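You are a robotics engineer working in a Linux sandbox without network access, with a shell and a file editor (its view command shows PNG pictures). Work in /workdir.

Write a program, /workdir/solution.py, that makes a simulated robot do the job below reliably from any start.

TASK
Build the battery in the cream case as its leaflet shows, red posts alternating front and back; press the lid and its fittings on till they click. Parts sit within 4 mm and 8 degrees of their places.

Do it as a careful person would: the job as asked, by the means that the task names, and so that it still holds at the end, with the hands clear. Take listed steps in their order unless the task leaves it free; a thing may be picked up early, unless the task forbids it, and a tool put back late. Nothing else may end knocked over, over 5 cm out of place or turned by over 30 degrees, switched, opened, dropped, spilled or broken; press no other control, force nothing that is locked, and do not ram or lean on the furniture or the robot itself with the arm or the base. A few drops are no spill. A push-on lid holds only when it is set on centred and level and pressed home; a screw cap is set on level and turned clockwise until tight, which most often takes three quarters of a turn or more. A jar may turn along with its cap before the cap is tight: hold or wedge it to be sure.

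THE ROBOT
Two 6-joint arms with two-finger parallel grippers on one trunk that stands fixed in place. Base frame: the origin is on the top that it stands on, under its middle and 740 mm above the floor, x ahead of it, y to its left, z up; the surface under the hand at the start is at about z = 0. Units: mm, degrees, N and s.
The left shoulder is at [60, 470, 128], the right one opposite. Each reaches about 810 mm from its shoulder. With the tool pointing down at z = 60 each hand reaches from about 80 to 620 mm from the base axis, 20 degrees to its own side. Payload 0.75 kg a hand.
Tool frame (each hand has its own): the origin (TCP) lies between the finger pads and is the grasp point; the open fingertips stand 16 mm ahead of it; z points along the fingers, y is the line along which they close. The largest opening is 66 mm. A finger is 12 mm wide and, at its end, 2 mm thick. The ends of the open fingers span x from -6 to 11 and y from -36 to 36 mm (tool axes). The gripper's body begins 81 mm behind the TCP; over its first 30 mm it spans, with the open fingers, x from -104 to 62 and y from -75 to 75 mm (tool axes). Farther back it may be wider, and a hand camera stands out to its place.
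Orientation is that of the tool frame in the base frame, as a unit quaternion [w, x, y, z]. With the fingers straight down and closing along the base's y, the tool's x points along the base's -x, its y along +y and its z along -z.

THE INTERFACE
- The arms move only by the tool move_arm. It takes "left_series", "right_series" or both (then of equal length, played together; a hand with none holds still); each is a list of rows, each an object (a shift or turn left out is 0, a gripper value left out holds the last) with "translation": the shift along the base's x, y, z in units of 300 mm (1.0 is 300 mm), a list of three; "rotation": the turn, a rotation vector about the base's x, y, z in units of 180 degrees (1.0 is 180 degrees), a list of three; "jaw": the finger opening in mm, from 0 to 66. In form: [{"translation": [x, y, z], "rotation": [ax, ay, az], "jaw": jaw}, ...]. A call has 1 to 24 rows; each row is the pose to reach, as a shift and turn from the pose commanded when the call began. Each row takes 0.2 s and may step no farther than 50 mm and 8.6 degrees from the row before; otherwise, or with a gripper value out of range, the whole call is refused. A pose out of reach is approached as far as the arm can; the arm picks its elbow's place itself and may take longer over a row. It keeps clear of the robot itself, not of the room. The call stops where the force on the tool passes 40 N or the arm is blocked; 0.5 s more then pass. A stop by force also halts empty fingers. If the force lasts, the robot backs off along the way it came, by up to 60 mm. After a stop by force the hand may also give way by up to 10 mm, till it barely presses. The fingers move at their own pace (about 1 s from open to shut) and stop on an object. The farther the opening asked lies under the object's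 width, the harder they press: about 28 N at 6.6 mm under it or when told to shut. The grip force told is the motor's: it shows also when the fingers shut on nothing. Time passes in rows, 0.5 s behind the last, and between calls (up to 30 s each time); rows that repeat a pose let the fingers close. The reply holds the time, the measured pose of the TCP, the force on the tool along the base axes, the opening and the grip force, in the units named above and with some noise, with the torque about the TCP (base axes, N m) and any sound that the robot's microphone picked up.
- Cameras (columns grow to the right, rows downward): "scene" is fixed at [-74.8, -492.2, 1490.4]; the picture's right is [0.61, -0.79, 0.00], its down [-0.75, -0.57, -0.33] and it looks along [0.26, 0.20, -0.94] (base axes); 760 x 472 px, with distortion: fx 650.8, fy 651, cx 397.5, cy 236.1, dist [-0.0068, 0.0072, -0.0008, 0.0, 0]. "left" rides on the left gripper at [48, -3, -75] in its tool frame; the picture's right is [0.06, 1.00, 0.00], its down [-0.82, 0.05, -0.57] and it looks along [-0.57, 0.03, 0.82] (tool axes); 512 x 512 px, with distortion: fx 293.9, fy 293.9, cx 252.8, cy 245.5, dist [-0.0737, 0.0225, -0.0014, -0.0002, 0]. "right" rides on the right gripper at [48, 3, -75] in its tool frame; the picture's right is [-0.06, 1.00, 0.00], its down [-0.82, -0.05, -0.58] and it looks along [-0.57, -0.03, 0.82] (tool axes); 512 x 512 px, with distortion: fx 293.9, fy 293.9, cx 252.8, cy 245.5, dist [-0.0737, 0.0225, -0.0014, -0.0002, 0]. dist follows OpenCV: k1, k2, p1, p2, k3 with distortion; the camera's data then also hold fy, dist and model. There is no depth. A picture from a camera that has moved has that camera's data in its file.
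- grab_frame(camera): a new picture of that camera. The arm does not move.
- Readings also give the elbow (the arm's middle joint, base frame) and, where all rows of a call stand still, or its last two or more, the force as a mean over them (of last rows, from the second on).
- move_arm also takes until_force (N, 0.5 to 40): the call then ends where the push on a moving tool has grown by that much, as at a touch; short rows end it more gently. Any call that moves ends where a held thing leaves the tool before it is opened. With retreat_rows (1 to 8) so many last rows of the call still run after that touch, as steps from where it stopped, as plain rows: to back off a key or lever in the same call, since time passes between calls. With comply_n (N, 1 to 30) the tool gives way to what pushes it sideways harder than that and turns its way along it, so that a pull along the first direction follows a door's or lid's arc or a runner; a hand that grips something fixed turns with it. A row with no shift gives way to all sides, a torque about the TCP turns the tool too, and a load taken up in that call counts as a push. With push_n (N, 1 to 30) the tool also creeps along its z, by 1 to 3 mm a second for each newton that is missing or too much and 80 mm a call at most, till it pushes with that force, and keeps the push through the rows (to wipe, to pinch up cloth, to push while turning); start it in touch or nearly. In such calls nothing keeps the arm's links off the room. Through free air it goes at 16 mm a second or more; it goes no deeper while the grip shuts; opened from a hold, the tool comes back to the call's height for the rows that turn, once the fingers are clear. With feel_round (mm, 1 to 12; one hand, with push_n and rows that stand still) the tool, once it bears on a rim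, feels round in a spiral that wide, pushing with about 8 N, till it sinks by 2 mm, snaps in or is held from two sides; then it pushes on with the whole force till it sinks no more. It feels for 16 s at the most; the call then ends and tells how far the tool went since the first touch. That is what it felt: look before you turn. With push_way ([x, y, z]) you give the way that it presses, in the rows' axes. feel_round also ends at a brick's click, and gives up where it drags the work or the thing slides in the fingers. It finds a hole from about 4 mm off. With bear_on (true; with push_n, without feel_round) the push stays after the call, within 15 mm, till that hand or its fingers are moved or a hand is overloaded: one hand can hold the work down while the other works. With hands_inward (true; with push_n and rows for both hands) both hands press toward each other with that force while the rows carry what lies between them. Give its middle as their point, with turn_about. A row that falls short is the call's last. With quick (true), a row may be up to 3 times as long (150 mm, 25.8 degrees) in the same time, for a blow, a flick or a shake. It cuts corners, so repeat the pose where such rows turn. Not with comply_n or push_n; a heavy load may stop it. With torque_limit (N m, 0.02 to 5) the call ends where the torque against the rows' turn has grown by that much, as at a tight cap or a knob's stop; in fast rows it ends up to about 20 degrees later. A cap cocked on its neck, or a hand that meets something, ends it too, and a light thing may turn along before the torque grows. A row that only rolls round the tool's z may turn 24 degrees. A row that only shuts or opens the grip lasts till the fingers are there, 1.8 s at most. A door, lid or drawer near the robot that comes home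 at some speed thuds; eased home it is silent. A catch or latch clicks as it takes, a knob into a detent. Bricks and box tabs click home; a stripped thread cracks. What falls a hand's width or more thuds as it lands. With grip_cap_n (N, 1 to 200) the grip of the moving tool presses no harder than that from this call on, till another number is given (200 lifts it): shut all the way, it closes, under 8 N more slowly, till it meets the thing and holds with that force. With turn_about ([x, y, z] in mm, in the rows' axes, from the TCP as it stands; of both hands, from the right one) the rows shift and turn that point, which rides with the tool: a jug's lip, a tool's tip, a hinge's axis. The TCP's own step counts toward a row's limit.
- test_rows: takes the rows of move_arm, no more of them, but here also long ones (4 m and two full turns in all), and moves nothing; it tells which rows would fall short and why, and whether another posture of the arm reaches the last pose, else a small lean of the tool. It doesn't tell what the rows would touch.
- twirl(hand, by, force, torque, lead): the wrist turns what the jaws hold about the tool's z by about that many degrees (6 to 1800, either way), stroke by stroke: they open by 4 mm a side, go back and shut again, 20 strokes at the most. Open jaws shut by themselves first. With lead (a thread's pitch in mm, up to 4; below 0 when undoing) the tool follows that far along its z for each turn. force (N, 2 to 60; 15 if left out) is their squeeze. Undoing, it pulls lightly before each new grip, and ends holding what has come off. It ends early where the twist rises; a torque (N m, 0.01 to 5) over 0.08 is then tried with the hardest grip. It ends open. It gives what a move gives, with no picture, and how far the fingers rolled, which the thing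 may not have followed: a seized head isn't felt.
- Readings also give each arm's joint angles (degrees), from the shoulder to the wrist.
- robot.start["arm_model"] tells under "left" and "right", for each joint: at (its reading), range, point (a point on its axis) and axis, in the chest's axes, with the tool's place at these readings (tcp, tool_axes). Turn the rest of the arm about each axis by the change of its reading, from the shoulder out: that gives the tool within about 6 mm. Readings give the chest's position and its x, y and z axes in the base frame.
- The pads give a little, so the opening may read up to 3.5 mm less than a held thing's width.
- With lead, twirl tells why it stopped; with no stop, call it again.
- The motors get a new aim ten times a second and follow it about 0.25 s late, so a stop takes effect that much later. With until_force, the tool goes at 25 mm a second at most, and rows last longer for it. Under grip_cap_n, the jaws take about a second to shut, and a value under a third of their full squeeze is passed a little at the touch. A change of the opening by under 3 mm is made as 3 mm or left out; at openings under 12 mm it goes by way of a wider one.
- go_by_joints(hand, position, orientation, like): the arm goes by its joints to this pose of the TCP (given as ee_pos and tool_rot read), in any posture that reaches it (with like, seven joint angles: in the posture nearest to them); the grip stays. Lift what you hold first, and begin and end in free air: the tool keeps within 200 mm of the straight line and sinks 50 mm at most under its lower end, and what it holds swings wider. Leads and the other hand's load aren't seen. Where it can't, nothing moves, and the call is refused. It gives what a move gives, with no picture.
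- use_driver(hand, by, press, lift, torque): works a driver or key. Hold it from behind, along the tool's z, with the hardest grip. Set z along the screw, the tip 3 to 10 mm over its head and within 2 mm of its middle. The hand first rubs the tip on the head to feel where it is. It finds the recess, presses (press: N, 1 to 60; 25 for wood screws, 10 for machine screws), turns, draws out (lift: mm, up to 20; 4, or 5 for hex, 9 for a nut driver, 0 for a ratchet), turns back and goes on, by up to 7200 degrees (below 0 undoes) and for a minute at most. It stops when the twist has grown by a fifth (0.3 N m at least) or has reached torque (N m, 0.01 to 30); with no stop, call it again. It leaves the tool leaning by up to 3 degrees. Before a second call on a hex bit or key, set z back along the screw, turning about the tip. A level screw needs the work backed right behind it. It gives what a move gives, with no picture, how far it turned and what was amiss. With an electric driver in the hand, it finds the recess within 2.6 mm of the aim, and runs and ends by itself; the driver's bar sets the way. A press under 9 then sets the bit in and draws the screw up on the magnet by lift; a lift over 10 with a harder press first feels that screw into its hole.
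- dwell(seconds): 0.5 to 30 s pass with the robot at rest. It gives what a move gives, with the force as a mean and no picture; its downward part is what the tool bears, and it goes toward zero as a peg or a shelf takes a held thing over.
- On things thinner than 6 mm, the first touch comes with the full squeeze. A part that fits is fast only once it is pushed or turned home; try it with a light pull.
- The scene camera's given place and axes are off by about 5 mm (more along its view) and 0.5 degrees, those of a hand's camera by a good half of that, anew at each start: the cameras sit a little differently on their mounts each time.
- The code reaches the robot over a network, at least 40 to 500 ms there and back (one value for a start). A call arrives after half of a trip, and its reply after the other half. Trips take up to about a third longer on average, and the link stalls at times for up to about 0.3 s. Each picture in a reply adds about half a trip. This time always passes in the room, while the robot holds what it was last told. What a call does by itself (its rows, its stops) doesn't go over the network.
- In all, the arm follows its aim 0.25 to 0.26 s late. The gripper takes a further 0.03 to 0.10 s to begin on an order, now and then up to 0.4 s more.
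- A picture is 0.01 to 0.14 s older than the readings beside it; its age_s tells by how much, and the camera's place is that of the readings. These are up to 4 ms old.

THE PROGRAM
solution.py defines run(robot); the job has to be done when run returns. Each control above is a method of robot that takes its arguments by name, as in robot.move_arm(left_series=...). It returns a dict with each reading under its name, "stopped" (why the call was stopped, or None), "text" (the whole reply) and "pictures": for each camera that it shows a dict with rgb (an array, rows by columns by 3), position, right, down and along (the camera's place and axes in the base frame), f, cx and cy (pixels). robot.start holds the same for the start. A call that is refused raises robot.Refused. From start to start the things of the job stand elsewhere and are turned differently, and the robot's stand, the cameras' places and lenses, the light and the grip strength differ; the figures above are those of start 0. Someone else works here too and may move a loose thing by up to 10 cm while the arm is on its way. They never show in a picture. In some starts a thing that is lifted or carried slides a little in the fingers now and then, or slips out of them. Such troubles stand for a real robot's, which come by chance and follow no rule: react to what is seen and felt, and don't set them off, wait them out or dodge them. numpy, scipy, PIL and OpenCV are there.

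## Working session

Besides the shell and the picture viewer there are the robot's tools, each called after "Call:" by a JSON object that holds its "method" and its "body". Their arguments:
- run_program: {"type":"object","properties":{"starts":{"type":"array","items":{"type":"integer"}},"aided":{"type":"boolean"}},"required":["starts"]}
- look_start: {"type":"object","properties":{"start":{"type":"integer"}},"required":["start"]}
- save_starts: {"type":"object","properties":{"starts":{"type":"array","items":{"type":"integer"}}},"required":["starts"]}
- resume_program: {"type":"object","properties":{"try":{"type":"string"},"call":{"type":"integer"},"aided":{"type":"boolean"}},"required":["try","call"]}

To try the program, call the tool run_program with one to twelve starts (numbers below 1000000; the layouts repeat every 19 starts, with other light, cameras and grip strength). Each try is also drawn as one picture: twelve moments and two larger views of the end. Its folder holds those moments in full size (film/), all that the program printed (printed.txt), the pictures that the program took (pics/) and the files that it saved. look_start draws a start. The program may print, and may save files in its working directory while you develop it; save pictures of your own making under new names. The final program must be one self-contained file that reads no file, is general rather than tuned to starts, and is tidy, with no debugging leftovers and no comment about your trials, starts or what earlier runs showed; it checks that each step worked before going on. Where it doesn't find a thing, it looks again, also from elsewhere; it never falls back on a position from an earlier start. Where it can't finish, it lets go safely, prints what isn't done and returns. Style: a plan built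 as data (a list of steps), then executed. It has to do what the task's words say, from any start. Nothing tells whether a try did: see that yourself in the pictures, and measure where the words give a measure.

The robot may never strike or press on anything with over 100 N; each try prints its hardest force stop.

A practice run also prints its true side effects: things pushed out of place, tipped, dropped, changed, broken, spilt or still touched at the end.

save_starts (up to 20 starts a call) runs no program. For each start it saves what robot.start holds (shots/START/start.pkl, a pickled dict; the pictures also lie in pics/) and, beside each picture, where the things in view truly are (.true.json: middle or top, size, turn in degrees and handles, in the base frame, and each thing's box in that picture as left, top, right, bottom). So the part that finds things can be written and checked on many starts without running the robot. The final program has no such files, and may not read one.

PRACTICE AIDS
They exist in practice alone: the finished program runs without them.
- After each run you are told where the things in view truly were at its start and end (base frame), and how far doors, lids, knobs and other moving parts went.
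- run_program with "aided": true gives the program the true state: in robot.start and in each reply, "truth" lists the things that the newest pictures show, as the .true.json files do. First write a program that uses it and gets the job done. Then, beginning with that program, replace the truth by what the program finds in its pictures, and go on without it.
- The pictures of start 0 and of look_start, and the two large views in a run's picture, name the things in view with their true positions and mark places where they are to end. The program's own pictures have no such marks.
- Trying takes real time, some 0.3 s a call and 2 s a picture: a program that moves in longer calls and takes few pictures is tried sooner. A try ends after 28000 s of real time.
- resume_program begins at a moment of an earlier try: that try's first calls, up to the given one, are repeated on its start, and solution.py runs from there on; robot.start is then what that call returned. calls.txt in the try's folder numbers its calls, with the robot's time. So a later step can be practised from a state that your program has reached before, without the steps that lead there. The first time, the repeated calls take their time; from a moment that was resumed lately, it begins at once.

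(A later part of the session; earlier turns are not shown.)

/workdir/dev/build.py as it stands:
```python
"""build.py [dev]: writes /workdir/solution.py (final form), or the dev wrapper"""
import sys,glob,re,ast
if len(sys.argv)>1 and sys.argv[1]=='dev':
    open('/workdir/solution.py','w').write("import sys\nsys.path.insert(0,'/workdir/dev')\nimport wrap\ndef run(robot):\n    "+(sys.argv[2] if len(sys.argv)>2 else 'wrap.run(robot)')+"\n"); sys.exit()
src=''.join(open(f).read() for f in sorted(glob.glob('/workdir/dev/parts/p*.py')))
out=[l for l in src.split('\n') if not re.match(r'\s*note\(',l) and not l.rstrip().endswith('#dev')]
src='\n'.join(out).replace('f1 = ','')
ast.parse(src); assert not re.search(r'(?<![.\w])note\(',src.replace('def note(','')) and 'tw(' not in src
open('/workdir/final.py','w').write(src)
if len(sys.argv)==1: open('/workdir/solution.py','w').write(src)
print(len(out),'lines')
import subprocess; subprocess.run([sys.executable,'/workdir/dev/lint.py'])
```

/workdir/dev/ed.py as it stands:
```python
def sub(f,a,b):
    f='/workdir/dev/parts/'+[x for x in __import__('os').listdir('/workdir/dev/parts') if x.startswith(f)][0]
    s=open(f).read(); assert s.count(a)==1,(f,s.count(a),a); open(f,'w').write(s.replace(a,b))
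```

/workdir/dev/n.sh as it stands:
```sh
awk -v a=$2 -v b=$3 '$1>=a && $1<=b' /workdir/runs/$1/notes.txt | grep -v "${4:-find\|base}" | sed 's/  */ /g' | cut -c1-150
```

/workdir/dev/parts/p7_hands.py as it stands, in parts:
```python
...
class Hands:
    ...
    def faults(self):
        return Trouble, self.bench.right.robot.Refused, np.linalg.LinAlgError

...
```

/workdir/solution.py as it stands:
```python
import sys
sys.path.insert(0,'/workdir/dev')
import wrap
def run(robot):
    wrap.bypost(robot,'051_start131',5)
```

Call:
{"method": "resume_program", "body": {"try": "051_start131", "call": 417, "aided": true}}

```text
start 131: the program ran to its end; ended at 717 s after 97 calls; force stops 0; side effects: none; picture: runs/052_start131/film.png
truly, at the start (base frame, mm): empty battery case middle [309.0, -229.0, 46.0], turned -93.0 degrees; plate pack middle [132.0, 204.0, 52.0], turned 81.0 degrees; plate pack middle [137.0, -291.0, 52.0], turned 91.0 degrees; plate pack middle [61.0, -131.0, 52.0], turned 87.0 degrees; plate pack middle [413.0, 167.0, 52.0], turned 108.0 degrees; plate pack middle [489.0, 19.0, 52.0], turned 4.0 degrees; plate pack middle [445.0, -77.0, 52.0], turned 122.0 degrees; cell link middle [444.0, -385.0, 5.0], turned -25.0 degrees; cell link middle [345.0, -408.0, 5.0], turned -125.0 degrees; cell link middle [208.0, -337.0, 5.0], turned 73.0 degrees; cell link middle [216.0, -243.0, 5.0], turned -22.0 degrees; cell link middle [224.0, -103.0, 5.0], turned -28.0 degrees; terminal pillar middle [257.0, -376.0, 20.0], turned 158.0 degrees; terminal pillar middle [529.0, -462.0, 20.0], turned 57.0 degrees; blue battery lid middle [446.0, -213.0, 20.0], turned -90.0 degrees; yellow vent strip middle [368.0, -544.0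, 10.0], turned 96.0 degrees
truly, at the end (base frame, mm): empty battery case middle [308.0, -229.0, 46.0], turned -92.0 degrees; plate pack middle [309.0, -187.0, 57.0], turned 88.0 degrees; plate pack middle [306.0, -271.0, 57.0], turned -92.0 degrees; plate pack middle [310.0, -159.0, 57.0], turned -93.0 degrees; plate pack middle [306.0, -243.0, 57.0], turned 87.0 degrees; plate pack middle [304.0, -299.0, 57.0], turned 88.0 degrees; plate pack middle [308.0, -214.0, 57.0], turned -93.0 degrees; cell link middle [444.0, -385.0, 5.0], turned -25.0 degrees; cell link middle [345.0, -408.0, 5.0], turned -125.0 degrees; cell link middle [208.0, -337.0, 5.0], turned 73.0 degrees; cell link middle [216.0, -243.0, 5.0], turned -22.0 degrees; cell link middle [224.0, -103.0, 5.0], turned -28.0 degrees; terminal pillar middle [257.0, -376.0, 20.0], turned 158.0 degrees; terminal pillar middle [529.0, -462.0, 20.0], turned 57.0 degrees; blue battery lid middle [446.0, -213.0, 20.0], turned -90.0 degrees; yellow vent strip middle [368.0, -544.0, 10.0], turned 96.0 degrees
```

```bash
cd /workdir/dev; ./n.sh 052_start131 417 520 | head -32; python3 show.py 052_start131 443 449 452
```

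```text
 417 578 STEP 5 pack in cell 6 cpu 1
 417 578 relay pack [480.69 24.06 -0.2 0.15 -0.1 3.6 ] left 23 150 [168. -40. 0. 0. 0. 0.]
 421 587 confirm pack 0.63 160 0.62 160 [-0.5 -0.53 0.14 -0.16 0.08 0.73]
 423 589 confirm pack 0.64 281 0.62 121 [ 0.33 0.27 0.98 -0.01 0.14 -0.77]
 428 593 confirm pack 0.63 129 0.63 129 [ 0.55 0.44 -0.75 0.04 -0.11 0.02]
 436 605 BYPOST 7.4
 439 609 TROUBLE pack in cell 6 the pack has slid in the fingers
 441 615 landing False [481.05 24.27 0.17 0.01 -0. 3.57]
 443 617 held 0.32 -> 0.51 [ 3.17 -0.79 4.56 0.3 -17.11 0.46]
 443 617 landing False [481.05 24.27 0.17 0.01 -0. 3.57]
 446 620 held 0.36 -> 0.51 [ 0.44 0.5 6.42 -2.74 -3.88 1.76]
 450 626 confirm pack 0.56 121 0.57 121 [-4.43 2.29 -1.34 -0.2 0.15 -2.16]
 450 626 relay pack [477.91 27.61 -0.29 -0. -0.03 0.99] left 23 150 [168. -40. 0. 0. 0. -60.]
 453 629 confirm pack 0.75 158 0.75 158 [ -1.86 -14.23 0.65 0.01 0.05 -10.29]
 455 632 confirm pack 0.71 277 0.63 119 [-0.02 0.14 0.54 -0.03 0.05 0.14]
 464 641 confirm pack 0.66 129 0.66 129 [ 0.59 0.43 -0.16 0.02 -0.06 0.04]
 468 650 held 0.45 -> 0.63 [ 0.16 -0.45 0.04 0.38 0.12 0.04]
 468 650 landing False [168. -40. 0. 0. 0. -60.]
 470 653 landing False [168. -40. 0. 0. 0. -60.]
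 477 661 confirm pack 0.63 117 0.64 117 [-0.44 -0.33 0.78 0.31 -0.29 0.38]
 477 661 direct [166.4 -38.65 0.69 -0.02 0.02 -59.97] 0.1 180
 481 670 confirm pack 0.59 172 0.6 172 [-0.07 -0.1 -0.04 -0.04 -0.02 -0.08]
 483 672 confirm pack 0.65 347 0.7 174 [-0.04 0.3 -0.31 0.17 0.01 -0.21]
 490 679 confirm pack 0.69 153 0.68 153 [ 0.04 0.12 0.25 0.09 -0.01 -0.07]
 493 683 held 0.50 -> 0.68 [ 0.09 -0.69 0.33 -0.06 -0.1 0.27]
 498 693 see 0.74 [ 0.29 1.55 5.95 0.1 -0.04 0.6 ]
 500 696 see 0.71 [-0.73 1.71 4.29 -0.59 -0.56 0.3 ]
 502 700 see 0.72 [ 0.36 0.13 4.1 -0.84 -0.92 0.25]
 503 701 sunk 4.7 [-0.2, -0.2, -0.9]
 505 704 held 0.34 -> 0.74 [-0.53 0.02 5.37 0.18 -0.46 -0.04]
 505 704 lowered 0.74 [ 0.93 0.17 -0.06 -0.12 0.02 0.3 ] [-3.1, -1.5, 18.6] None
 509 709 inspect 0.47 76 0.75 [-0.21 0.36 0.22 -0.16 -0.02 0.3 ]
```

View /tmp/a.png

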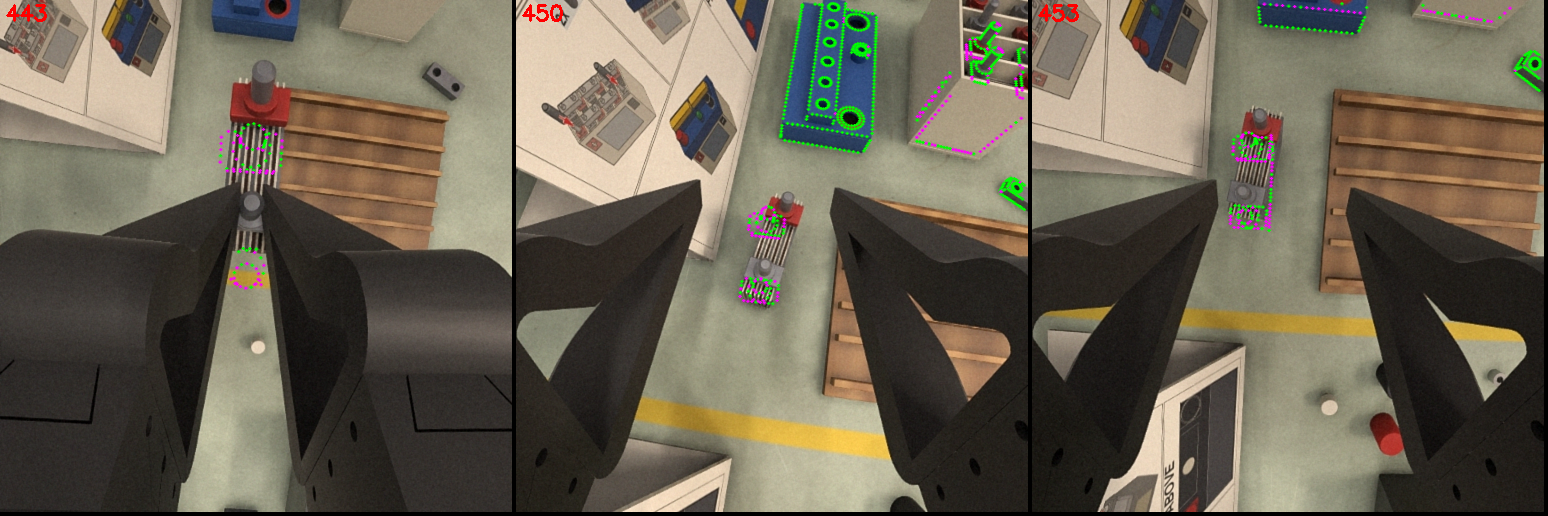

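```bash
cd /workdir/dev; python3 - <<'E'
from ed import sub
sub('p7',"""    def faults(self):
        return Trouble, self.bench.right.robot.Refused, np.linalg.LinAlgError
""","""    def faults(self):
        \"\"\"What may cut a step short: a trouble, a refused call, or a fit that cannot be reckoned.\"\"\"
        return Trouble, self.bench.right.robot.Refused, ValueError
""")
E
python3 build.py keep; cp -r parts parts_v52; rm -rf ../runs/051*/pics; python3 build.py dev "wrap.drops(robot,('pack','pack','link','pillar','strip','lid'))"; df -h /workdir | tail -1
```

```text
unused local plan_tow step
2397 lines
/dev/vda        252G   35G   47G  43% /
```

Call:
{"method": "run_program", "body": {"starts": [139,140,141,142,143,144,146,150], "aided": true}}

```text
start 139: the program ran to its end; ended at 2613 s after 1641 calls; force stops 0; side effects: none; picture: runs/053_start139/film.png
truly, at the start (base frame, mm): empty battery case middle [262.0, -135.0, 46.0], turned -92.0 degrees; plate pack middle [459.0, 145.0, 52.0], turned 10.0 degrees; plate pack middle [167.0, 89.0, 52.0], turned -35.0 degrees; plate pack middle [140.0, -181.0, 52.0], turned -164.0 degrees; plate pack middle [161.0, 242.0, 52.0], turned 59.0 degrees; plate pack middle [480.0, 51.0, 52.0], turned -162.0 degrees; plate pack middle [241.0, 13.0, 52.0], turned 97.0 degrees; cell link middle [385.0, -261.0, 5.0], turned 160.0 degrees; cell link middle [352.0, -324.0, 5.0], turned 16.0 degrees; cell link middle [58.0, -191.0, 5.0], turned -30.0 degrees; cell link middle [170.0, 7.0, 5.0], turned -100.0 degrees; cell link middle [206.0, -532.0, 5.0], turned -11.0 degrees; terminal pillar middle [228.0, -285.0, 20.0], turned 47.0 degrees; terminal pillar middle [185.0, -471.0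, 20.0], turned -9.0 degrees; blue battery lid middle [460.0, -119.0, 20.0], turned -93.0 degrees; yellow vent strip middle [142.0, -60.0, 10.0], turned -21.0 degrees
truly, at the end (base frame, mm): empty battery case middle [264.0, -136.0, 46.0], turned -92.0 degrees; plate pack middle [265.0, -94.0, 57.0], turned 88.0 degrees; plate pack middle [267.0, -66.0, 57.0], turned -92.0 degrees; plate pack middle [263.0, -150.0, 57.0], turned 88.0 degrees; cell link middle [286.0, -137.0, 98.0], turned 88.0 degrees; blue battery lid middle [264.0, -136.0, 108.0], turned -92.0 degrees; yellow vent strip middle [275.0, -95.0, 129.0], turned 88.0 degrees; yellow vent strip middle [272.0, -179.0, 129.0], turned 88.0 degrees; green charge eye middle [238.0, -149.0, 127.0], turned 130.0 degrees; red post cap middle [245.0, -66.0, 127.0], turned -122.0 degrees; black post cap middle [240.0, -206.0, 127.0], turned -93.0 degrees; refilled battery middle [298.0, 480.0, 58.0], turned -90.0 degrees; red terminal boot middle [343.0, 350.0, 15.0], turned -90.0 degrees; brass thumb nut middle [284.0, 350.0, 6.0], turned -90.0 degrees; black terminal boot middle [343.0, 294.0, 15.0], turned -90.0 degrees; terminal spacer middle [230.0, 350.0, 5.0], turned -90.0 degrees
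The battery is built.

start 140: the program ran to its end; ended at 1711 s after 1346 calls; force stops 2, the hardest at 46 N; side effects: none; picture: runs/053_start140/film.png
truly, at the start (base frame, mm): empty battery case middle [273.0, -110.0, 46.0], turned -90.0 degrees; plate pack middle [140.0, -15.0, 52.0], turned 67.0 degrees; plate pack middle [98.0, 78.0, 52.0], turned -103.0 degrees; plate pack middle [188.0, -236.0, 52.0], turned -109.0 degrees; plate pack middle [458.0, 180.0, 52.0], turned 26.0 degrees; plate pack middle [123.0, 247.0, 52.0], turned 125.0 degrees; plate pack middle [355.0, -111.0, 52.0], turned 175.0 degrees; cell link middle [25.0, -336.0, 5.0], turned 40.0 degrees; cell link middle [133.0, -81.0, 5.0], turned -150.0 degrees; cell link middle [487.0, -331.0, 5.0], turned 123.0 degrees; cell link middle [397.0, -423.0, 5.0], turned 168.0 degrees; cell link middle [345.0, -371.0, 5.0], turned -133.0 degrees; terminal pillar middle [306.0, -438.0, 20.0], turned -120.0 degrees; terminal pillar middle [293.0, -280.0, 20.0], turned -165.0 degrees; blue battery lid middle [447.0, -106.0, 20.0], turned -89.0 degrees; yellow vent strip middle [189.0, -119.0, 10.0], turned 101.0 degrees
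truly, at the end (base frame, mm): empty battery case middle [273.0, -110.0, 46.0], turned -90.0 degrees; plate pack middle [273.0, -68.0, 57.0], turned 90.0 degrees; terminal pillar middle [251.0, -180.0, 113.0], turned 31.0 degrees; terminal pillar middle [251.0, -39.0, 113.0], turned -75.0 degrees; blue battery lid middle [273.0, -110.0, 108.0], turned -90.0 degrees; yellow vent strip middle [282.0, -152.0, 129.0], turned -90.0 degrees; yellow vent strip middle [282.0, -68.0, 129.0], turned -90.0 degrees; green charge eye middle [247.0, -124.0, 127.0], turned -148.0 degrees; red post cap middle [251.0, -40.0, 127.0], turned 55.0 degrees; black post cap middle [252.0, -180.0, 127.0], turned -119.0 degrees; refilled battery middle [298.0, 480.0, 58.0], turned -90.0 degrees; red terminal boot middle [343.0, 350.0, 15.0], turned -90.0 degrees; brass thumb nut middle [284.0, 350.0, 6.0], turned -90.0 degrees; black terminal boot middle [343.0, 294.0, 15.0], turned -90.0 degrees; terminal spacer middle [230.0, 350.0, 5.0], turned -90.0 degrees; brass thumb nut middle [284.0, 294.0, 6.0], turned -90.0 degrees
The battery is built.

start 141: the program ran to its end; ended at 2042 s after 1422 calls; force stops 0; side effects: sb boot1 was pushed out of place; picture: runs/053_start141/film.png
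truly, at the start (base frame, mm): empty battery case middle [276.0, -132.0, 46.0], turned -92.0 degrees; plate pack middle [136.0, 219.0, 52.0], turned -20.0 degrees; plate pack middle [494.0, 175.0, 52.0], turned -24.0 degrees; plate pack middle [101.0, -78.0, 52.0], turned 19.0 degrees; plate pack middle [371.0, 184.0, 60.0], turned -90.0 degrees; plate pack middle [481.0, 80.0, 52.0], turned 170.0 degrees; plate pack middle [371.0, 60.0, 60.0], turned -90.0 degrees; cell link middle [381.0, -231.0, 5.0], turned 177.0 degrees; cell link middle [371.0, -402.0, 5.0], turned 113.0 degrees; cell link middle [489.0, -362.0, 5.0], turned -26.0 degrees; cell link middle [289.0, -481.0, 5.0], turned -88.0 degrees; cell link middle [189.0, -57.0, 5.0], turned -41.0 degrees; terminal pillar middle [110.0, -160.0, 20.0], turned -180.0 degrees; terminal pillar middle [242.0, 3.0, 20.0], turned -21.0 degrees; blue battery lid middle [456.0, -85.0, 20.0], turned -92.0 degrees; yellow vent strip middle [22.0, -269.0, 10.0], turned -159.0 degrees
truly, at the end (base frame, mm): empty battery case middle [276.0, -138.0, 46.0], turned -95.0 degrees; plate pack middle [276.0, -124.0, 57.0], turned -94.0 degrees; plate pack middle [273.0, -179.0, 57.0], turned -95.0 degrees; plate pack middle [275.0, -152.0, 57.0], turned 86.0 degrees; plate pack middle [278.0, -96.0, 57.0], turned 85.0 degrees; plate pack middle [281.0, -68.0, 57.0], turned -95.0 degrees; plate pack middle [270.0, -207.0, 57.0], turned 85.0 degrees; cell link middle [297.0, -140.0, 98.0], turned -94.0 degrees; cell link middle [302.0, -83.0, 98.0], turned -94.0 degrees; cell link middle [256.0, -108.0, 98.0], turned -95.0 degrees; cell link middle [252.0, -163.0, 98.0], turned 86.0 degrees; terminal pillar middle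 [249.0, -205.0, 113.0], turned 156.0 degrees; terminal pillar middle [259.0, -66.0, 113.0], turned -18.0 degrees; blue battery lid middle [276.0, -138.0, 108.0], turned -95.0 degrees; yellow vent strip middle [281.0, -181.0, 129.0], turned -95.0 degrees; yellow vent strip middle [288.0, -97.0, 129.0], turned -95.0 degrees
The battery is built.

start 142: the program ran to its end; ended at 294 s after 109 calls; force stops 0; side effects: none; picture: runs/053_start142/film.png
truly, at the start (base frame, mm): empty battery case middle [273.0, -110.0, 46.0], turned -90.0 degrees; plate pack middle [106.0, 186.0, 52.0], turned -139.0 degrees; plate pack middle [181.0, 112.0, 56.0], turned 102.0 degrees; plate pack middle [232.0, 242.0, 52.0], turned -80.0 degrees; plate pack middle [396.0, 249.0, 56.0], turned -179.0 degrees; plate pack middle [453.0, 170.0, 52.0], turned -174.0 degrees; plate pack middle [175.0, -56.0, 52.0], turned -47.0 degrees; cell link middle [371.0, -309.0, 5.0], turned -118.0 degrees; cell link middle [259.0, -420.0, 5.0], turned -89.0 degrees; cell link middle [449.0, -393.0, 5.0], turned 8.0 degrees; cell link middle [175.0, -405.0, 5.0], turned 32.0 degrees; cell link middle [231.0, -516.0, 5.0], turned 41.0 degrees; terminal pillar middle [449.0, -327.0, 20.0], turned 87.0 degrees; terminal pillar middle [200.0, -351.0, 20.0], turned 155.0 degrees; blue battery lid middle [411.0, -115.0, 20.0], turned 85.0 degrees; yellow vent strip middle [283.0, -267.0, 10.0], turned -136.0 degrees
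truly, at the end (base frame, mm): empty battery case middle [273.0, -110.0, 46.0], turned -90.0 degrees; plate pack middle [106.0, 186.0, 52.0], turned -139.0 degrees; plate pack middle [181.0, 112.0, 56.0], turned 102.0 degrees; plate pack middle [232.0, 242.0, 52.0], turned -80.0 degrees; plate pack middle [396.0, 249.0, 56.0], turned -179.0 degrees; plate pack middle [453.0, 170.0, 52.0], turned -174.0 degrees; plate pack middle [175.0, -56.0, 52.0], turned -47.0 degrees; cell link middle [371.0, -309.0, 5.0], turned -118.0 degrees; cell link middle [259.0, -420.0, 5.0], turned -89.0 degrees; cell link middle [449.0, -393.0, 5.0], turned 8.0 degrees; cell link middle [175.0, -405.0, 5.0], turned 32.0 degrees; cell link middle [231.0, -516.0, 5.0], turned 41.0 degrees; terminal pillar middle [449.0, -327.0, 20.0], turned 87.0 degrees; terminal pillar middle [200.0, -351.0, 20.0], turned 155.0 degrees; blue battery lid middle [411.0, -115.0, 20.0], turned 85.0 degrees; yellow vent strip middle [283.0, -267.0, 10.0], turned -136.0 degrees
Stopped: the arms could not be calibrated on the case. Not done: pack in cell 1, pack in cell 3, pack in cell 5, pack in cell 2, pack in cell 4, pack in cell 6, link from cell 1 to 2, link from cell 3 to 4, link from cell 5 to 6, link from cell 2 to 3, link from cell 4 to 5, pillar on cell 1, pillar on cell 6, lid, charge eye, vent strip at the + end, vent strip at the - end, red cap, black cap.

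start 143: the program ran to its end; ended at 2465 s after 1447 calls; force stops 0; side effects: none; picture: runs/053_start143/film.png
truly, at the start (base frame, mm): empty battery case middle [273.0, -110.0, 46.0], turned -90.0 degrees; plate pack middle [164.0, 249.0, 52.0], turned -96.0 degrees; plate pack middle [113.0, 180.0, 52.0], turned -159.0 degrees; plate pack middle [118.0, -257.0, 52.0], turned 111.0 degrees; plate pack middle [423.0, 256.0, 52.0], turned 107.0 degrees; plate pack middle [168.0, -53.0, 52.0], turned -93.0 degrees; plate pack middle [520.0, 169.0, 52.0], turned -108.0 degrees; cell link middle [213.0, -239.0, 5.0], turned -17.0 degrees; cell link middle [336.0, -401.0, 5.0], turned -152.0 degrees; cell link middle [475.0, -392.0, 5.0], turned 168.0 degrees; cell link middle [251.0, -301.0, 5.0], turned -158.0 degrees; cell link middle [351.0, -136.0, 5.0], turned -151.0 degrees; terminal pillar middle [403.0, -383.0, 20.0], turned 82.0 degrees; terminal pillar middle [155.0, -194.0, 20.0], turned -65.0 degrees; blue battery lid middle [439.0, -96.0, 20.0], turned -92.0 degrees; yellow vent strip middle [431.0, -289.0, 10.0], turned 87.0 degrees
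truly, at the end (base frame, mm): empty battery case middle [307.0, -103.0, 46.0], turned -110.0 degrees; plate pack middle [311.0, -89.0, 57.0], turned -110.0 degrees; plate pack middle [331.0, -37.0, 57.0], turned -110.0 degrees; plate pack middle [321.0, -65.0, 57.0], turned 70.0 degrees; plate pack middle [284.0, -169.0, 57.0], turned 70.0 degrees; plate pack middle [294.0, -143.0, 57.0], turned -110.0 degrees; blue battery lid middle [307.0, -103.0, 108.0], turned -110.0 degrees; yellow vent strip middle [330.0, -67.0, 129.0], turned 70.0 degrees; yellow vent strip middle [301.0, -146.0, 129.0], turned -110.0 degrees; green charge eye middle [278.0, -108.0, 127.0], turned -108.0 degrees; red post cap middle [310.0, -30.0, 127.0], turned 18.0 degrees; black post cap middle [262.0, -162.0, 127.0], turned -87.0 degrees; refilled battery middle [298.0, 480.0, 58.0], turned -90.0 degrees; red terminal boot middle [343.0, 350.0, 15.0], turned -90.0 degrees; brass thumb nut middle [284.0, 350.0, 6.0], turned -90.0 degrees; black terminal boot middle [343.0, 294.0, 15.0], turned -90.0 degrees
The battery is built.

start 144: the program ran to its end; ended at 1471 s after 1239 calls; force stops 0; side effects: none; picture: runs/053_start144/film.png
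truly, at the start (base frame, mm): empty battery case middle [295.0, -135.0, 46.0], turned 112.0 degrees; plate pack middle [192.0, -53.0, 52.0], turned 4.0 degrees; plate pack middle [214.0, 287.0, 19.0], turned 81.0 degrees; plate pack middle [91.0, 47.0, 56.0], turned 108.0 degrees; plate pack middle [457.0, 24.0, 52.0], turned 107.0 degrees; plate pack middle [229.0, 128.0, 60.0], turned 91.0 degrees; plate pack middle [436.0, 141.0, 52.0], turned 41.0 degrees; cell link middle [416.0, -429.0, 5.0], turned -104.0 degrees; cell link middle [361.0, -363.0, 5.0], turned 179.0 degrees; cell link middle [284.0, -413.0, 5.0], turned 127.0 degrees; cell link middle [230.0, -406.0, 5.0], turned -91.0 degrees; cell link middle [532.0, -311.0, 5.0], turned 18.0 degrees; terminal pillar middle [346.0, -313.0, 20.0], turned -180.0 degrees; blue battery lid middle [440.0, -106.0, 20.0], turned -89.0 degrees; yellow vent strip middle [231.0, -321.0, 10.0], turned -42.0 degrees; yellow vent strip middle [148.0, -175.0, 10.0], turned -176.0 degrees
truly, at the end (base frame, mm): empty battery case middle [295.0, -135.0, 46.0], turned 112.0 degrees; plate pack middle [322.0, -200.0, 57.0], turned 112.0 degrees; plate pack middle [311.0, -174.0, 57.0], turned -68.0 degrees; plate pack middle [290.0, -121.0, 57.0], turned -68.0 degrees; plate pack middle [278.0, -96.0, 57.0], turned 112.0 degrees; plate pack middle [301.0, -148.0, 57.0], turned 112.0 degrees; plate pack middle [269.0, -70.0, 57.0], turned -68.0 degrees; cell link middle [326.0, -152.0, 98.0], turned 112.0 degrees; cell link middle [254.0, -90.0, 98.0], turned 111.0 degrees; terminal pillar middle [289.0, -61.0, 113.0], turned 10.0 degrees; blue battery lid middle [295.0, -135.0, 108.0], turned 112.0 degrees; yellow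 vent strip middle [271.0, -99.0, 129.0], turned -67.0 degrees; yellow vent strip middle [303.0, -177.0, 129.0], turned -68.0 degrees; green charge eye middle [314.0, -112.0, 127.0], turned 150.0 degrees; red post cap middle [342.0, -191.0, 127.0], turned 7.0 degrees; black post cap middle [289.0, -62.0, 127.0], turned 88.0 degrees
The battery is built.

start 146: the program ran to its end; ended at 1422 s after 1154 calls; force stops 0; side effects: none; picture: runs/053_start146/film.png
truly, at the start (base frame, mm): empty battery case middle [285.0, -188.0, 46.0], turned -101.0 degrees; plate pack middle [124.0, -203.0, 52.0], turned -13.0 degrees; plate pack middle [134.0, -97.0, 52.0], turned -127.0 degrees; plate pack middle [468.0, -64.0, 52.0], turned 59.0 degrees; plate pack middle [434.0, 160.0, 52.0], turned 140.0 degrees; plate pack middle [139.0, 61.0, 52.0], turned -23.0 degrees; plate pack middle [371.0, -40.0, 60.0], turned -90.0 degrees; cell link middle [191.0, -226.0, 5.0], turned 91.0 degrees; cell link middle [549.0, -480.0, 5.0], turned 140.0 degrees; cell link middle [280.0, -406.0, 5.0], turned 104.0 degrees; cell link middle [42.0, -348.0, 5.0], turned 160.0 degrees; cell link middle [376.0, -375.0, 5.0], turned 132.0 degrees; terminal pillar middle [288.0, -545.0, 20.0], turned 107.0 degrees; terminal pillar middle [426.0, -520.0, 20.0], turned 122.0 degrees; blue battery lid middle [426.0, -236.0, 20.0], turned -102.0 degrees; yellow vent strip middle [186.0, -358.0, 10.0], turned -179.0 degrees
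truly, at the end (base frame, mm): empty battery case middle [286.0, -186.0, 46.0], turned -101.0 degrees; plate pack middle [272.0, -254.0, 57.0], turned 79.0 degrees; plate pack middle [299.0, -117.0, 57.0], turned -101.0 degrees; blue battery lid middle [286.0, -186.0, 108.0], turned -101.0 degrees; yellow vent strip middle [287.0, -229.0, 129.0], turned 79.0 degrees; yellow vent strip middle [303.0, -146.0, 129.0], turned 79.0 degrees; green charge eye middle [258.0, -194.0, 128.0], turned -27.0 degrees; red post cap middle [277.0, -113.0, 127.0], turned -65.0 degrees; black post cap middle [251.0, -251.0, 127.0], turned -76.0 degrees; refilled battery middle [298.0, 380.0, 58.0], turned -90.0 degrees; red terminal boot middle [343.0, 250.0, 15.0], turned -90.0 degrees; brass thumb nut middle [284.0, 250.0, 6.0], turned -90.0 degrees; long valve cover middle [398.0, 530.0, 7.0], turned -90.0 degrees; terminal spacer middle [230.0, 250.0, 5.0], turned -90.0 degrees; leaflet middle [582.0, 380.0, 133.0], turned -90.0 degrees; black terminal boot middle [343.0, 194.0, 15.0], turned -90.0 degrees
The battery is built.

start 150: the program ran to its end; ended at 1793 s after 1266 calls; force stops 3, the hardest at 40 N; side effects: none; picture: runs/053_start150/film.png
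truly, at the start (base frame, mm): empty battery case middle [309.0, -229.0, 46.0], turned -93.0 degrees; plate pack middle [132.0, 204.0, 52.0], turned 81.0 degrees; plate pack middle [137.0, -291.0, 52.0], turned 91.0 degrees; plate pack middle [61.0, -131.0, 52.0], turned 87.0 degrees; plate pack middle [413.0, 167.0, 52.0], turned 108.0 degrees; plate pack middle [489.0, 19.0, 52.0], turned 4.0 degrees; plate pack middle [445.0, -77.0, 52.0], turned 122.0 degrees; cell link middle [444.0, -385.0, 5.0], turned -25.0 degrees; cell link middle [345.0, -408.0, 5.0], turned -125.0 degrees; cell link middle [208.0, -337.0, 5.0], turned 73.0 degrees; cell link middle [216.0, -243.0, 5.0], turned -22.0 degrees; cell link middle [224.0, -103.0, 5.0], turned -28.0 degrees; terminal pillar middle [257.0, -376.0, 20.0], turned 158.0 degrees; terminal pillar middle [529.0, -462.0, 20.0], turned 57.0 degrees; blue battery lid middle [446.0, -213.0, 20.0], turned -90.0 degrees; yellow vent strip middle [368.0, -544.0, 10.0], turned 96.0 degrees
truly, at the end (base frame, mm): empty battery case middle [309.0, -228.0, 46.0], turned -93.0 degrees; plate pack middle [308.0, -242.0, 57.0], turned 87.0 degrees; plate pack middle [307.0, -270.0, 57.0], turned -93.0 degrees; plate pack middle [307.0, -297.0, 57.0], turned 87.0 degrees; cell link middle [289.0, -198.0, 98.0], turned 87.0 degrees; blue battery lid middle [309.0, -228.0, 108.0], turned -93.0 degrees; yellow vent strip middle [320.0, -186.0, 129.0], turned -93.0 degrees; yellow vent strip middle [316.0, -270.0, 129.0], turned -93.0 degrees; green charge eye middle [283.0, -240.0, 127.0], turned 131.0 degrees; red post cap middle [291.0, -157.0, 127.0], turned -108.0 degrees; black post cap middle [284.0, -296.0, 127.0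], turned -48.0 degrees; refilled battery middle [298.0, 380.0, 58.0], turned -90.0 degrees; red terminal boot middle [343.0, 250.0, 15.0], turned -90.0 degrees; long valve cover middle [398.0, 530.0, 7.0], turned -90.0 degrees; brass thumb nut middle [284.0, 250.0, 6.0], turned -90.0 degrees; terminal spacer middle [230.0, 250.0, 5.0], turned -90.0 degrees
The battery is built.
```

```bash
cd /workdir; ls; ls runs | tail -12; cat runs/053_start142/printed.txt | tail -20; grep -n "sighting" runs/053_start142/notes.txt | head -60
```

```text
dev
final.py
pics
runs
shots
solution.py
start0
051_start136
051_start138
051_start156
052_start131
053_start139
053_start140
053_start141
053_start142
053_start143
053_start144
053_start146
053_start150
Stopped: the arms could not be calibrated on the case. Not done: pack in cell 1, pack in cell 3, pack in cell 5, pack in cell 2, pack in cell 4, pack in cell 6, link from cell 1 to 2, link from cell 3 to 4, link from cell 5 to 6, link from cell 2 to 3, link from cell 4 to 5, pillar on cell 1, pillar on cell 6, lid, charge eye, vent strip at the + end, vent strip at the - end, red cap, black cap.
1:   6    9   sighting 0.88 [0.]
2:   8   12   sighting 0.84 [1. 1.]
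3:  10   15   sighting 0.87 [1. 0. 0.]
4:  12   19   sighting 0.87 [3. 1. 1. 3.]
5:  14   21   sighting 0.89 [3. 1. 2. 6. 2.]
6:  16   24   sighting 0.9 [2. 1. 2. 9. 1. 1.]
7:  19   31   sighting 0.91 [1. 2. 3. 8. 2. 1. 4.]
8:  21   34   sighting 0.9 [2. 3. 3. 8. 3. 1. 3. 3.]
9:  23   38   sighting 0.73 [ 2.  2.  5. 13.  1.  1.  5.  3.  1.]
10:  25   40   sighting 0.66 [ 2.  1.  6. 14.  1.  1.  5.  3.  1.  5.]
11:  27   45   sighting 0.89 [ 2.  2.  6. 14.  1.  1.  5.  3.  2.  5.  0.]
12:  29   48   sighting 0.9 [ 2.  1.  7. 11.  1.  1.  5.  4.  2.  4.  1.  3.]
13:  35   63   sighting 0.67 [0.]
14:  41   75   sighting 0.6 [  81. 2551.]
15:  43   82   sighting 0.62 [  23. 2796.]
16:  50  110   sighting 0.75 [0.]
17:  66  160   sighting 0.69 [0.]
18:  68  164   sighting 0.61 [1. 1.]
19:  70  168   sighting 0.59 [3. 7. 9.]
20:  88  222   sighting 0.64 [0.]
21:  90  229   sighting 0.62 [1. 1.]
22:  92  235   sighting 0.63 [16.  1.  6.]
```

```bash
cd /workdir/dev; ls parts; wc -l parts/*; cat parts/p8*
```

```text
p1_geometry.py
p2_vision.py
p3_arm.py
p4_shapes.py
p5_planning.py
p6_bench.py
p6a_find.py
p7_hands.py
p8_scout.py
p9_job.py
   205 parts/p1_geometry.py
   278 parts/p2_vision.py
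   214 parts/p3_arm.py
    96 parts/p4_shapes.py
   164 parts/p5_planning.py
   211 parts/p6_bench.py
   221 parts/p6a_find.py
   522 parts/p7_hands.py
   224 parts/p8_scout.py
   289 parts/p9_job.py
  2424 total


# ---------------------------------------------------------------- looking round

SIGHT = np.array([-np.sin(.19), 0, np.cos(.19)])  # in the tool's frame, the middle of the view past the fingers


class Scout(Hands):
    """Finds the case, calibrates the arms on it and finds the loose parts."""

    def __init__(self, bench):
        super().__init__(bench)
        self.mats, self.rounds = {}, 0

    def viewpoint(self, arm, point, distance, R):
        """The tool's pose, with the axes R, from which its camera has a point in the clear; None where it is unsafe."""
        T = pose(R, point - R @ (distance * SIGHT + arm.model.eye[:3, 3]))
        if strain(arm, T) < 1.2 and apply(T, OPEN_HAND[:, :3])[:, 2].min() > self.bench.ceiling() + 4:
            if room(OPEN_HAND, T, self.bench.fixtures).min() > 19:
                return T
        return None

    def looks(self, arm, poses):
        """A picture from each of these poses to which there is a free way."""
        for T in poses:
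            try:
                self.travel(arm, T, 66)
            except Trouble:
                self.rise(arm)
            else:
                yield arm.look()

    def survey_poses(self, arm, near=None):
        """Poses that show an arm's half of the bench, or what is near a point, in rows that fan out from its
        shoulder. The rows lie otherwise in each round."""
        poses, azimuths = [], range(-18, 110, 20) if arm.hand == 'right' else range(-30, -100, -22)
        for i, azimuth in enumerate(np.array(azimuths) + (7 * self.rounds + 10) % 20 - 10):
            for radius, lean in ((215, -24), (290, -6), (375, 2), (450, 14), (520, 28))[::(-1) ** i]:
                x, y, _ = SHOULDER[arm.hand] + rz(np.radians(azimuth)) @ (radius, 0, 0)
                T = pose(pointing(azimuth, lean), (x, y, max(self.bench.ceiling() + 20, 225)))
                if strain(arm, T) < 2 and room(OPEN_HAND, T, self.bench.fixtures).min() > 19:
                    if near is None or np.linalg.norm((apply(T, (0, 0, 200)) - near)[:2]) < 210:
                        poses.append(T)
        return poses

    def seek_case(self):
        """Looks over the middle of the bench, then everywhere, till a picture shows the open case."""
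        arm, case = self.bench.right, self.bench.case
        elsewhere = sorted(self.survey_poses(arm), key=lambda T: abs(T[1, 3] + 200) + abs(T[0, 3] - 230))
        for view in self.looks(arm, [pose(pointing(55, -4), (235, -215, 290))] + elsewhere):
            fit = find_case(view)
            if fit.score > .68:
                return self.bench.put(case, place(*apply(fit.T, (0, 0, 92))[:2], 0, yaw_of(fit.T)))
        raise Trouble('the case is not to be seen')

    def telling_poses(self, arm, distances, count):
        """The poses from which the case tells most about an arm's errors, in a short round."""
        options, T = [], self.bench.case.T
        for yaw, lean, roll, distance in itertools.product(range(-165 + 11 * self.rounds % 30, 180, 30), (-18, 0, 20, 40, 55), (-22, 0, 22), distances):
            tool = self.viewpoint(arm, apply(T, (0, 0, 92)), distance, pointing(yaw, lean) @ rx(np.radians(roll)))
            if tool is not None:
                J = np.c_[arm.model.sensitivity(arm.model.joints(tool), T), -np.eye(6)[:, [0, 1, 5]]]
                options.append((tool, J, spread(.3 * (distance / 200) ** 2, .15 * distance / 200)))
        covariance, chosen = np.diag(np.r_[np.zeros(42), 25, 25, .01]), []
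        covariance[:42, :42] = arm.model.covariance
        while options and len(chosen) < count:
            tool, J, noise = options.pop(int(np.argmax([np.linalg.slogdet(J @ covariance @ J.T + noise)[1] - np.linalg.slogdet(noise)[1]
                                                        for _, J, noise in options])))
            covariance = covariance - covariance @ J.T @ np.linalg.solve(J @ covariance @ J.T + noise, J @ covariance)
            chosen.append(tool)
        tour, q = [], arm.q
        while chosen:
            tour.append(chosen.pop(int(np.argmin([abs(arm.model.joints(tool) - q).max() for tool in chosen]))))
            q = arm.model.joints(tour[-1])
        return tour

    def calibrate(self, arm, doubt, distances, count):
        """Fits an arm's errors to many views of the case, and gives those views; none where they disagree."""
        case, guess, sightings, views, agreed = self.bench.case, self.bench.case.T, {}, [], set()
        arm.model.forget()
        prior = arm.model.errors, arm.model.covariance

        def sight(view):
            view.T = arm.model.tool(view.q) @ arm.model.eye
            fit = sight_case(view, case.T)
            if fit.score < .6 or fit.count < 100:
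                return agreed
            fit = refine([view], case.shape, fit.T, carried(spread(20, 10), place(z=92)), widths=(1, 1))
            seen = inv(view.T) @ fit.T
            sightings[view] = view.q, seen, .3 * fit.covariance + carried(spread(.2, .05), inv(seen))
            case.T, misfits = arm.model.solve(prior, sightings.values(), guess, doubt)
            note('  sighting', round(fit.score, 2), misfits.round(0))
            return {view for view, misfit in zip(sightings, misfits) if misfit < 150}

        for view in self.looks(arm, self.telling_poses(arm, distances, count)):
            views.append(view)
            agreed = sight(view)
            if len(views) > 5 and agreed.isdisjoint(views[-4:]):
                break
        for view in views:
            if view not in agreed:
                agreed = sight(view)
        if len(agreed) < .65 * count:
            arm.model.forget()
            self.rounds += 1
            return []
        return views

    def case_stayed(self):
        """Whether the case is where it was; if not, it is found anew."""
        before = self.bench.case.T
        self.seek_case()
        return min(np.linalg.norm(apply(inv(before) @ self.bench.case.T @ place(yaw=turn), (80, 0, 0)) - (80, 0, 0)) for turn in (0, 180)) < 3

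    def read_label(self, views):
        """Turns the case's frame so that its label is at the front, if need be after a look at both long sides."""
        arm, case = self.bench.right, self.bench.case
        for side in (-1, 1):
            if abs(label_side(views, case.T)) < .3:
                face, outward = apply(case.T, (0, 41 * side, 55)), side * case.T[:3, 1]
                tools = [self.viewpoint(arm, face, distance, pointing(yaw, lean))
                         for yaw in range(-180, 180, 20) for lean in (-30, -15, 0, 15, 30) for distance in (250, 320)]
                tools = sorted((T for T in tools if T is not None), key=lambda T: outward @ T[:3, :3] @ SIGHT)
                views = views + list(self.looks(arm, tools[:4:3]))
        note('label', label_side(views, case.T))
        if label_side(views, case.T) < 0:
            case.T = case.T @ place(yaw=180)

    def prepare(self):
        left, right = self.bench.left, self.bench.right
        for arm in (left, right):
            arm.anchor(HOME[arm.hand])
        views = {}
        for _ in range(4):
            if not views.get(right):
                self.seek_case()
                views[right] = self.calibrate(right, spread((30, 30, .01), (.01, .01, 15)), (190, 250), 12)
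            if views[right]:
                views[left] = self.calibrate(left, spread(.05, .02), (250, 320, 400, 480), 10)
                views[left] += self.looks(left, self.survey_poses(left) if views[left] else ())
                if not self.case_stayed():
                    views[right] = views[left] = []
                if views[left]:
                    break
        else:
            raise Trouble('the arms could not be calibrated on the case')
        views = views[right] + views[left] + list(self.looks(right, self.survey_poses(right)))
        for view in views:
            model = (left if view.hand == 'left' else right).model
            view.T = model.tool(view.q) @ model.eye
        self.mats = {hand: mat_colour([view for view in views if view.hand == hand]) for hand in SHOULDER}
        self.read_label(views)
        self.take_stock(views, True)

    def look_round(self, near=None):
        """Takes stock anew near a point, or of the whole bench."""
        self.rounds += 1
        bench, on_case = self.bench, not self.bench.case.lost and (near is None or self.bench.is_by_case(near, 60))
        arms = [bench.left] * bool(near is None or near[1] > 0) + [bench.right]
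        views = [view for arm in arms for view in self.looks(arm, self.survey_poses(arm, near))]
        if on_case:
            views += self.looks(bench.right, self.telling_poses(bench.right, (220, 260, 300), 8))
        self.take_stock(views, near is None, on_case)

    def find_lost(self, wanted=KINDS):
        """Looks for what is lost: where it last was, then all over the bench. A small part may lie under
        another; it is not sought till it is wanted."""
        def sought():
            return [part for part in self.bench.missing() if part.kind in wanted or not KINDS[part.kind].small]
        for part in sought():
            if part.lost and part.T is not None:
                self.look_round(part.T[:3, 3])
        for _ in range(2):
            if sought():
                self.look_round()

    def take_stock(self, views, whole, on_case=False):
        """Checks the loose parts that these pictures show, and looks in them for those that are lost."""
        bench, chart = self.bench, Chart(views, self.mats)
        if whole:
            bench.measure(chart)
        for part in bench.known():
            showing = chart.best_views(KINDS[part.kind], part.T, within=520)
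            if part.on is None and len(showing) > 2:
                if part is bench.case:
                    bench.put(part, bench.judge(part, part.T, showing, 2)[0])
                fit = bench.fit(part, part.T, showing, 2)
                if bench.likeness(part, fit.T, showing) > .42:
                    bench.put(part, fit.T)
                elif fit.count > 140:
                    note('stock: lost', part.kind, fit.score, fit.count)
                    bench.lose(part)
        tops = [(*bench.case.middle[:2], 115 if bench.lid.on else 92)] if on_case else []
        tops += [(*lid.middle[:2], 27) for lid in bench.loose('lid') if on_case and whole and not lid.lost]
        floors = [chart] + [Chart(views, self.mats, x - 140, x + 140, y - 140, y + 140, z) for x, y, z in tops]
        finds = [find for floor in floors for fallen in (False, True) for name in KINDS if bench.missing(name)
                 for find in self.find(floor, name, fallen)]
        for _, name, T in sorted(finds, key=lambda find: -find[0]):
            bench.claim(name, T)
        if whole:
            bench.measure(chart)
        bench.note_strays(chart)

    def find(self, chart, name, fallen):
        """Looks where the chart and the pictures' edges agree on a lost part of this kind. Plain finds are noted
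        at once; doubtful ones are given with their merit, to be weighed against each other."""
        bench, kind = self.bench, KINDS[name]
        free = ~chart.covered(bench.obstacles(), 2) & (chart.floor[..., 0] > -10) & (chart.floor[..., 1] < bench.tape + 150 * (name == 'pack'))
        rests = [shifted(rest, z=lift) for rest in (kind.falls if fallen else [UPRIGHT]) for lift in ((0, 12) if chart.level else (0,))]
        options = chart.candidates(kind, rests, free)
        for filled, T in itertools.islice(options, 2 * len(bench.missing(name)) + 14 + 8 * kind.small + 16 * bool(chart.level)):
            part, views = bench.missing(name)[0], chart.best_views(kind, T)
            if name == 'case' and T[:3, 0] @ part.T[:3, 0] < 0:
                T = T @ place(yaw=180)
            if views and not bench.is_taken(name, T):
                T, likeness = bench.judge(part, T, views, 6)
                merit = likeness + .35 * filled
                note('   find', name, round(filled, 2), round(merit - .35 * filled, 2), tw(T))
                if merit - .08 * fallen > .84 and bench.claim(name, T):
                    free &= ~chart.covered([part.solid], 2)
                    if not bench.missing(name):
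                        return
                elif merit > .69:
                    yield merit - .08 * fallen, name, T
```

```bash
cd /workdir; cat runs/053_start142/notes.txt | head -80; ls runs/053_start142; ls runs/053_start142/pics | head -80; cat dev/show.py
```

```text
   6    9   sighting 0.88 [0.]
   8   12   sighting 0.84 [1. 1.]
  10   15   sighting 0.87 [1. 0. 0.]
  12   19   sighting 0.87 [3. 1. 1. 3.]
  14   21   sighting 0.89 [3. 1. 2. 6. 2.]
  16   24   sighting 0.9 [2. 1. 2. 9. 1. 1.]
  19   31   sighting 0.91 [1. 2. 3. 8. 2. 1. 4.]
  21   34   sighting 0.9 [2. 3. 3. 8. 3. 1. 3. 3.]
  23   38   sighting 0.73 [ 2.  2.  5. 13.  1.  1.  5.  3.  1.]
  25   40   sighting 0.66 [ 2.  1.  6. 14.  1.  1.  5.  3.  1.  5.]
  27   45   sighting 0.89 [ 2.  2.  6. 14.  1.  1.  5.  3.  2.  5.  0.]
  29   48   sighting 0.9 [ 2.  1.  7. 11.  1.  1.  5.  4.  2.  4.  1.  3.]
  35   63   sighting 0.67 [0.]
  41   75   sighting 0.6 [  81. 2551.]
  43   82   sighting 0.62 [  23. 2796.]
  50  110   sighting 0.75 [0.]
  66  160   sighting 0.69 [0.]
  68  164   sighting 0.61 [1. 1.]
  70  168   sighting 0.59 [3. 7. 9.]
  88  222   sighting 0.64 [0.]
  90  229   sighting 0.62 [1. 1.]
  92  235   sighting 0.63 [16.  1.  6.]
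 108  293 END cpu 91
calls.txt
ckend.pkl
film
film.png
log.pkl
notes.txt
pics
printed.txt
rgb00.bin
rgb01.bin
solution.py
views.pkl
000_left.json
000_left.png
000_right.json
000_right.png
000_scene.json
000_scene.png
005_right.json
005_right.png
007_right.json
007_right.png
010_right.json
010_right.png
012_right.json
012_right.png
015_right.json
015_right.png
017_right.json
017_right.png
019_right.json
019_right.png
024_right.json
024_right.png
026_right.json
026_right.png
029_right.json
029_right.png
031_right.json
031_right.png
034_right.json
034_right.png
036_right.json
036_right.png
042_left.json
042_left.png
044_left.json
044_left.png
047_left.json
047_left.png
049_left.json
049_left.png
052_left.json
052_left.png
055_left.json
055_left.png
060_right.json
060_right.png
065_left.json
065_left.png
067_left.json
067_left.png
070_left.json
070_left.png
072_left.json
072_left.png
075_left.json
075_left.png
077_left.json
077_left.png
082_right.json
082_right.png
086_left.json
086_left.png
088_left.json
088_left.png
090_left.json
090_left.png
093_left.json
093_left.png
095_left.json
095_left.png
098_left.json
098_left.png
100_left.json
100_left.png
104_right.json
104_right.png
108_left.json
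108_left.png
110_left.json
110_left.png
"""show.py RUN call call ... : pictures with the believed parts drawn"""
from lab import *
from rec import load as _l
def views(run):
    L=load('/workdir/runs/'+run+'/log.pkl'); R=load('/workdir/runs/'+run+'/views.pkl') if 0 else []
    with open('/workdir/runs/'+run+'/views.pkl','rb') as f:
        while True:
            try: R.append(pickle.load(f))
            except Exception: break
    first=[i for i,(n,k,r) in enumerate(L) if n=='grab_frame' and k['camera']!='scene'][0]; off=R[0][0]-first; out={}
    for n,h,T,eye,w,m,parts in R:
        r=L[n-off][2]; p=r['pictures'][h]; v=View(p,T); v.mask_fingers(eye,w,m); v.hand=h; v.parts=parts; v.truth=r.get('truth'); v.eye=eye; v.picture=p; out[n]=v
    return out
if __name__=='__main__':
    V=views(sys.argv[1]); ims=[]; k=float(os.environ.get('K',1)); plain=os.environ.get('PLAIN')
    for c in map(int,sys.argv[2:]):
        n=min(V,key=lambda n:abs(n-c)); v=V[n]
        items=[(KINDS[kd].shape,T) for kd,T,lost,on,held in v.parts if T is not None and not lost and np.linalg.norm(T[:3,3]-v.T[:3,3])<420]
        im=draw(v,items,k,crop=False) if items and not plain else cv2.resize(np.array(v.rgb),None,fx=k,fy=k)
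        im=np.ascontiguousarray(im); cv2.putText(im,str(n),(5,20),0,.7,(255,0,0),2); ims.append(im)
    per=int(os.environ.get('PER',3)); save(vcat([hcat(ims[i:i+per]) for i in range(0,len(ims),per)]))
```

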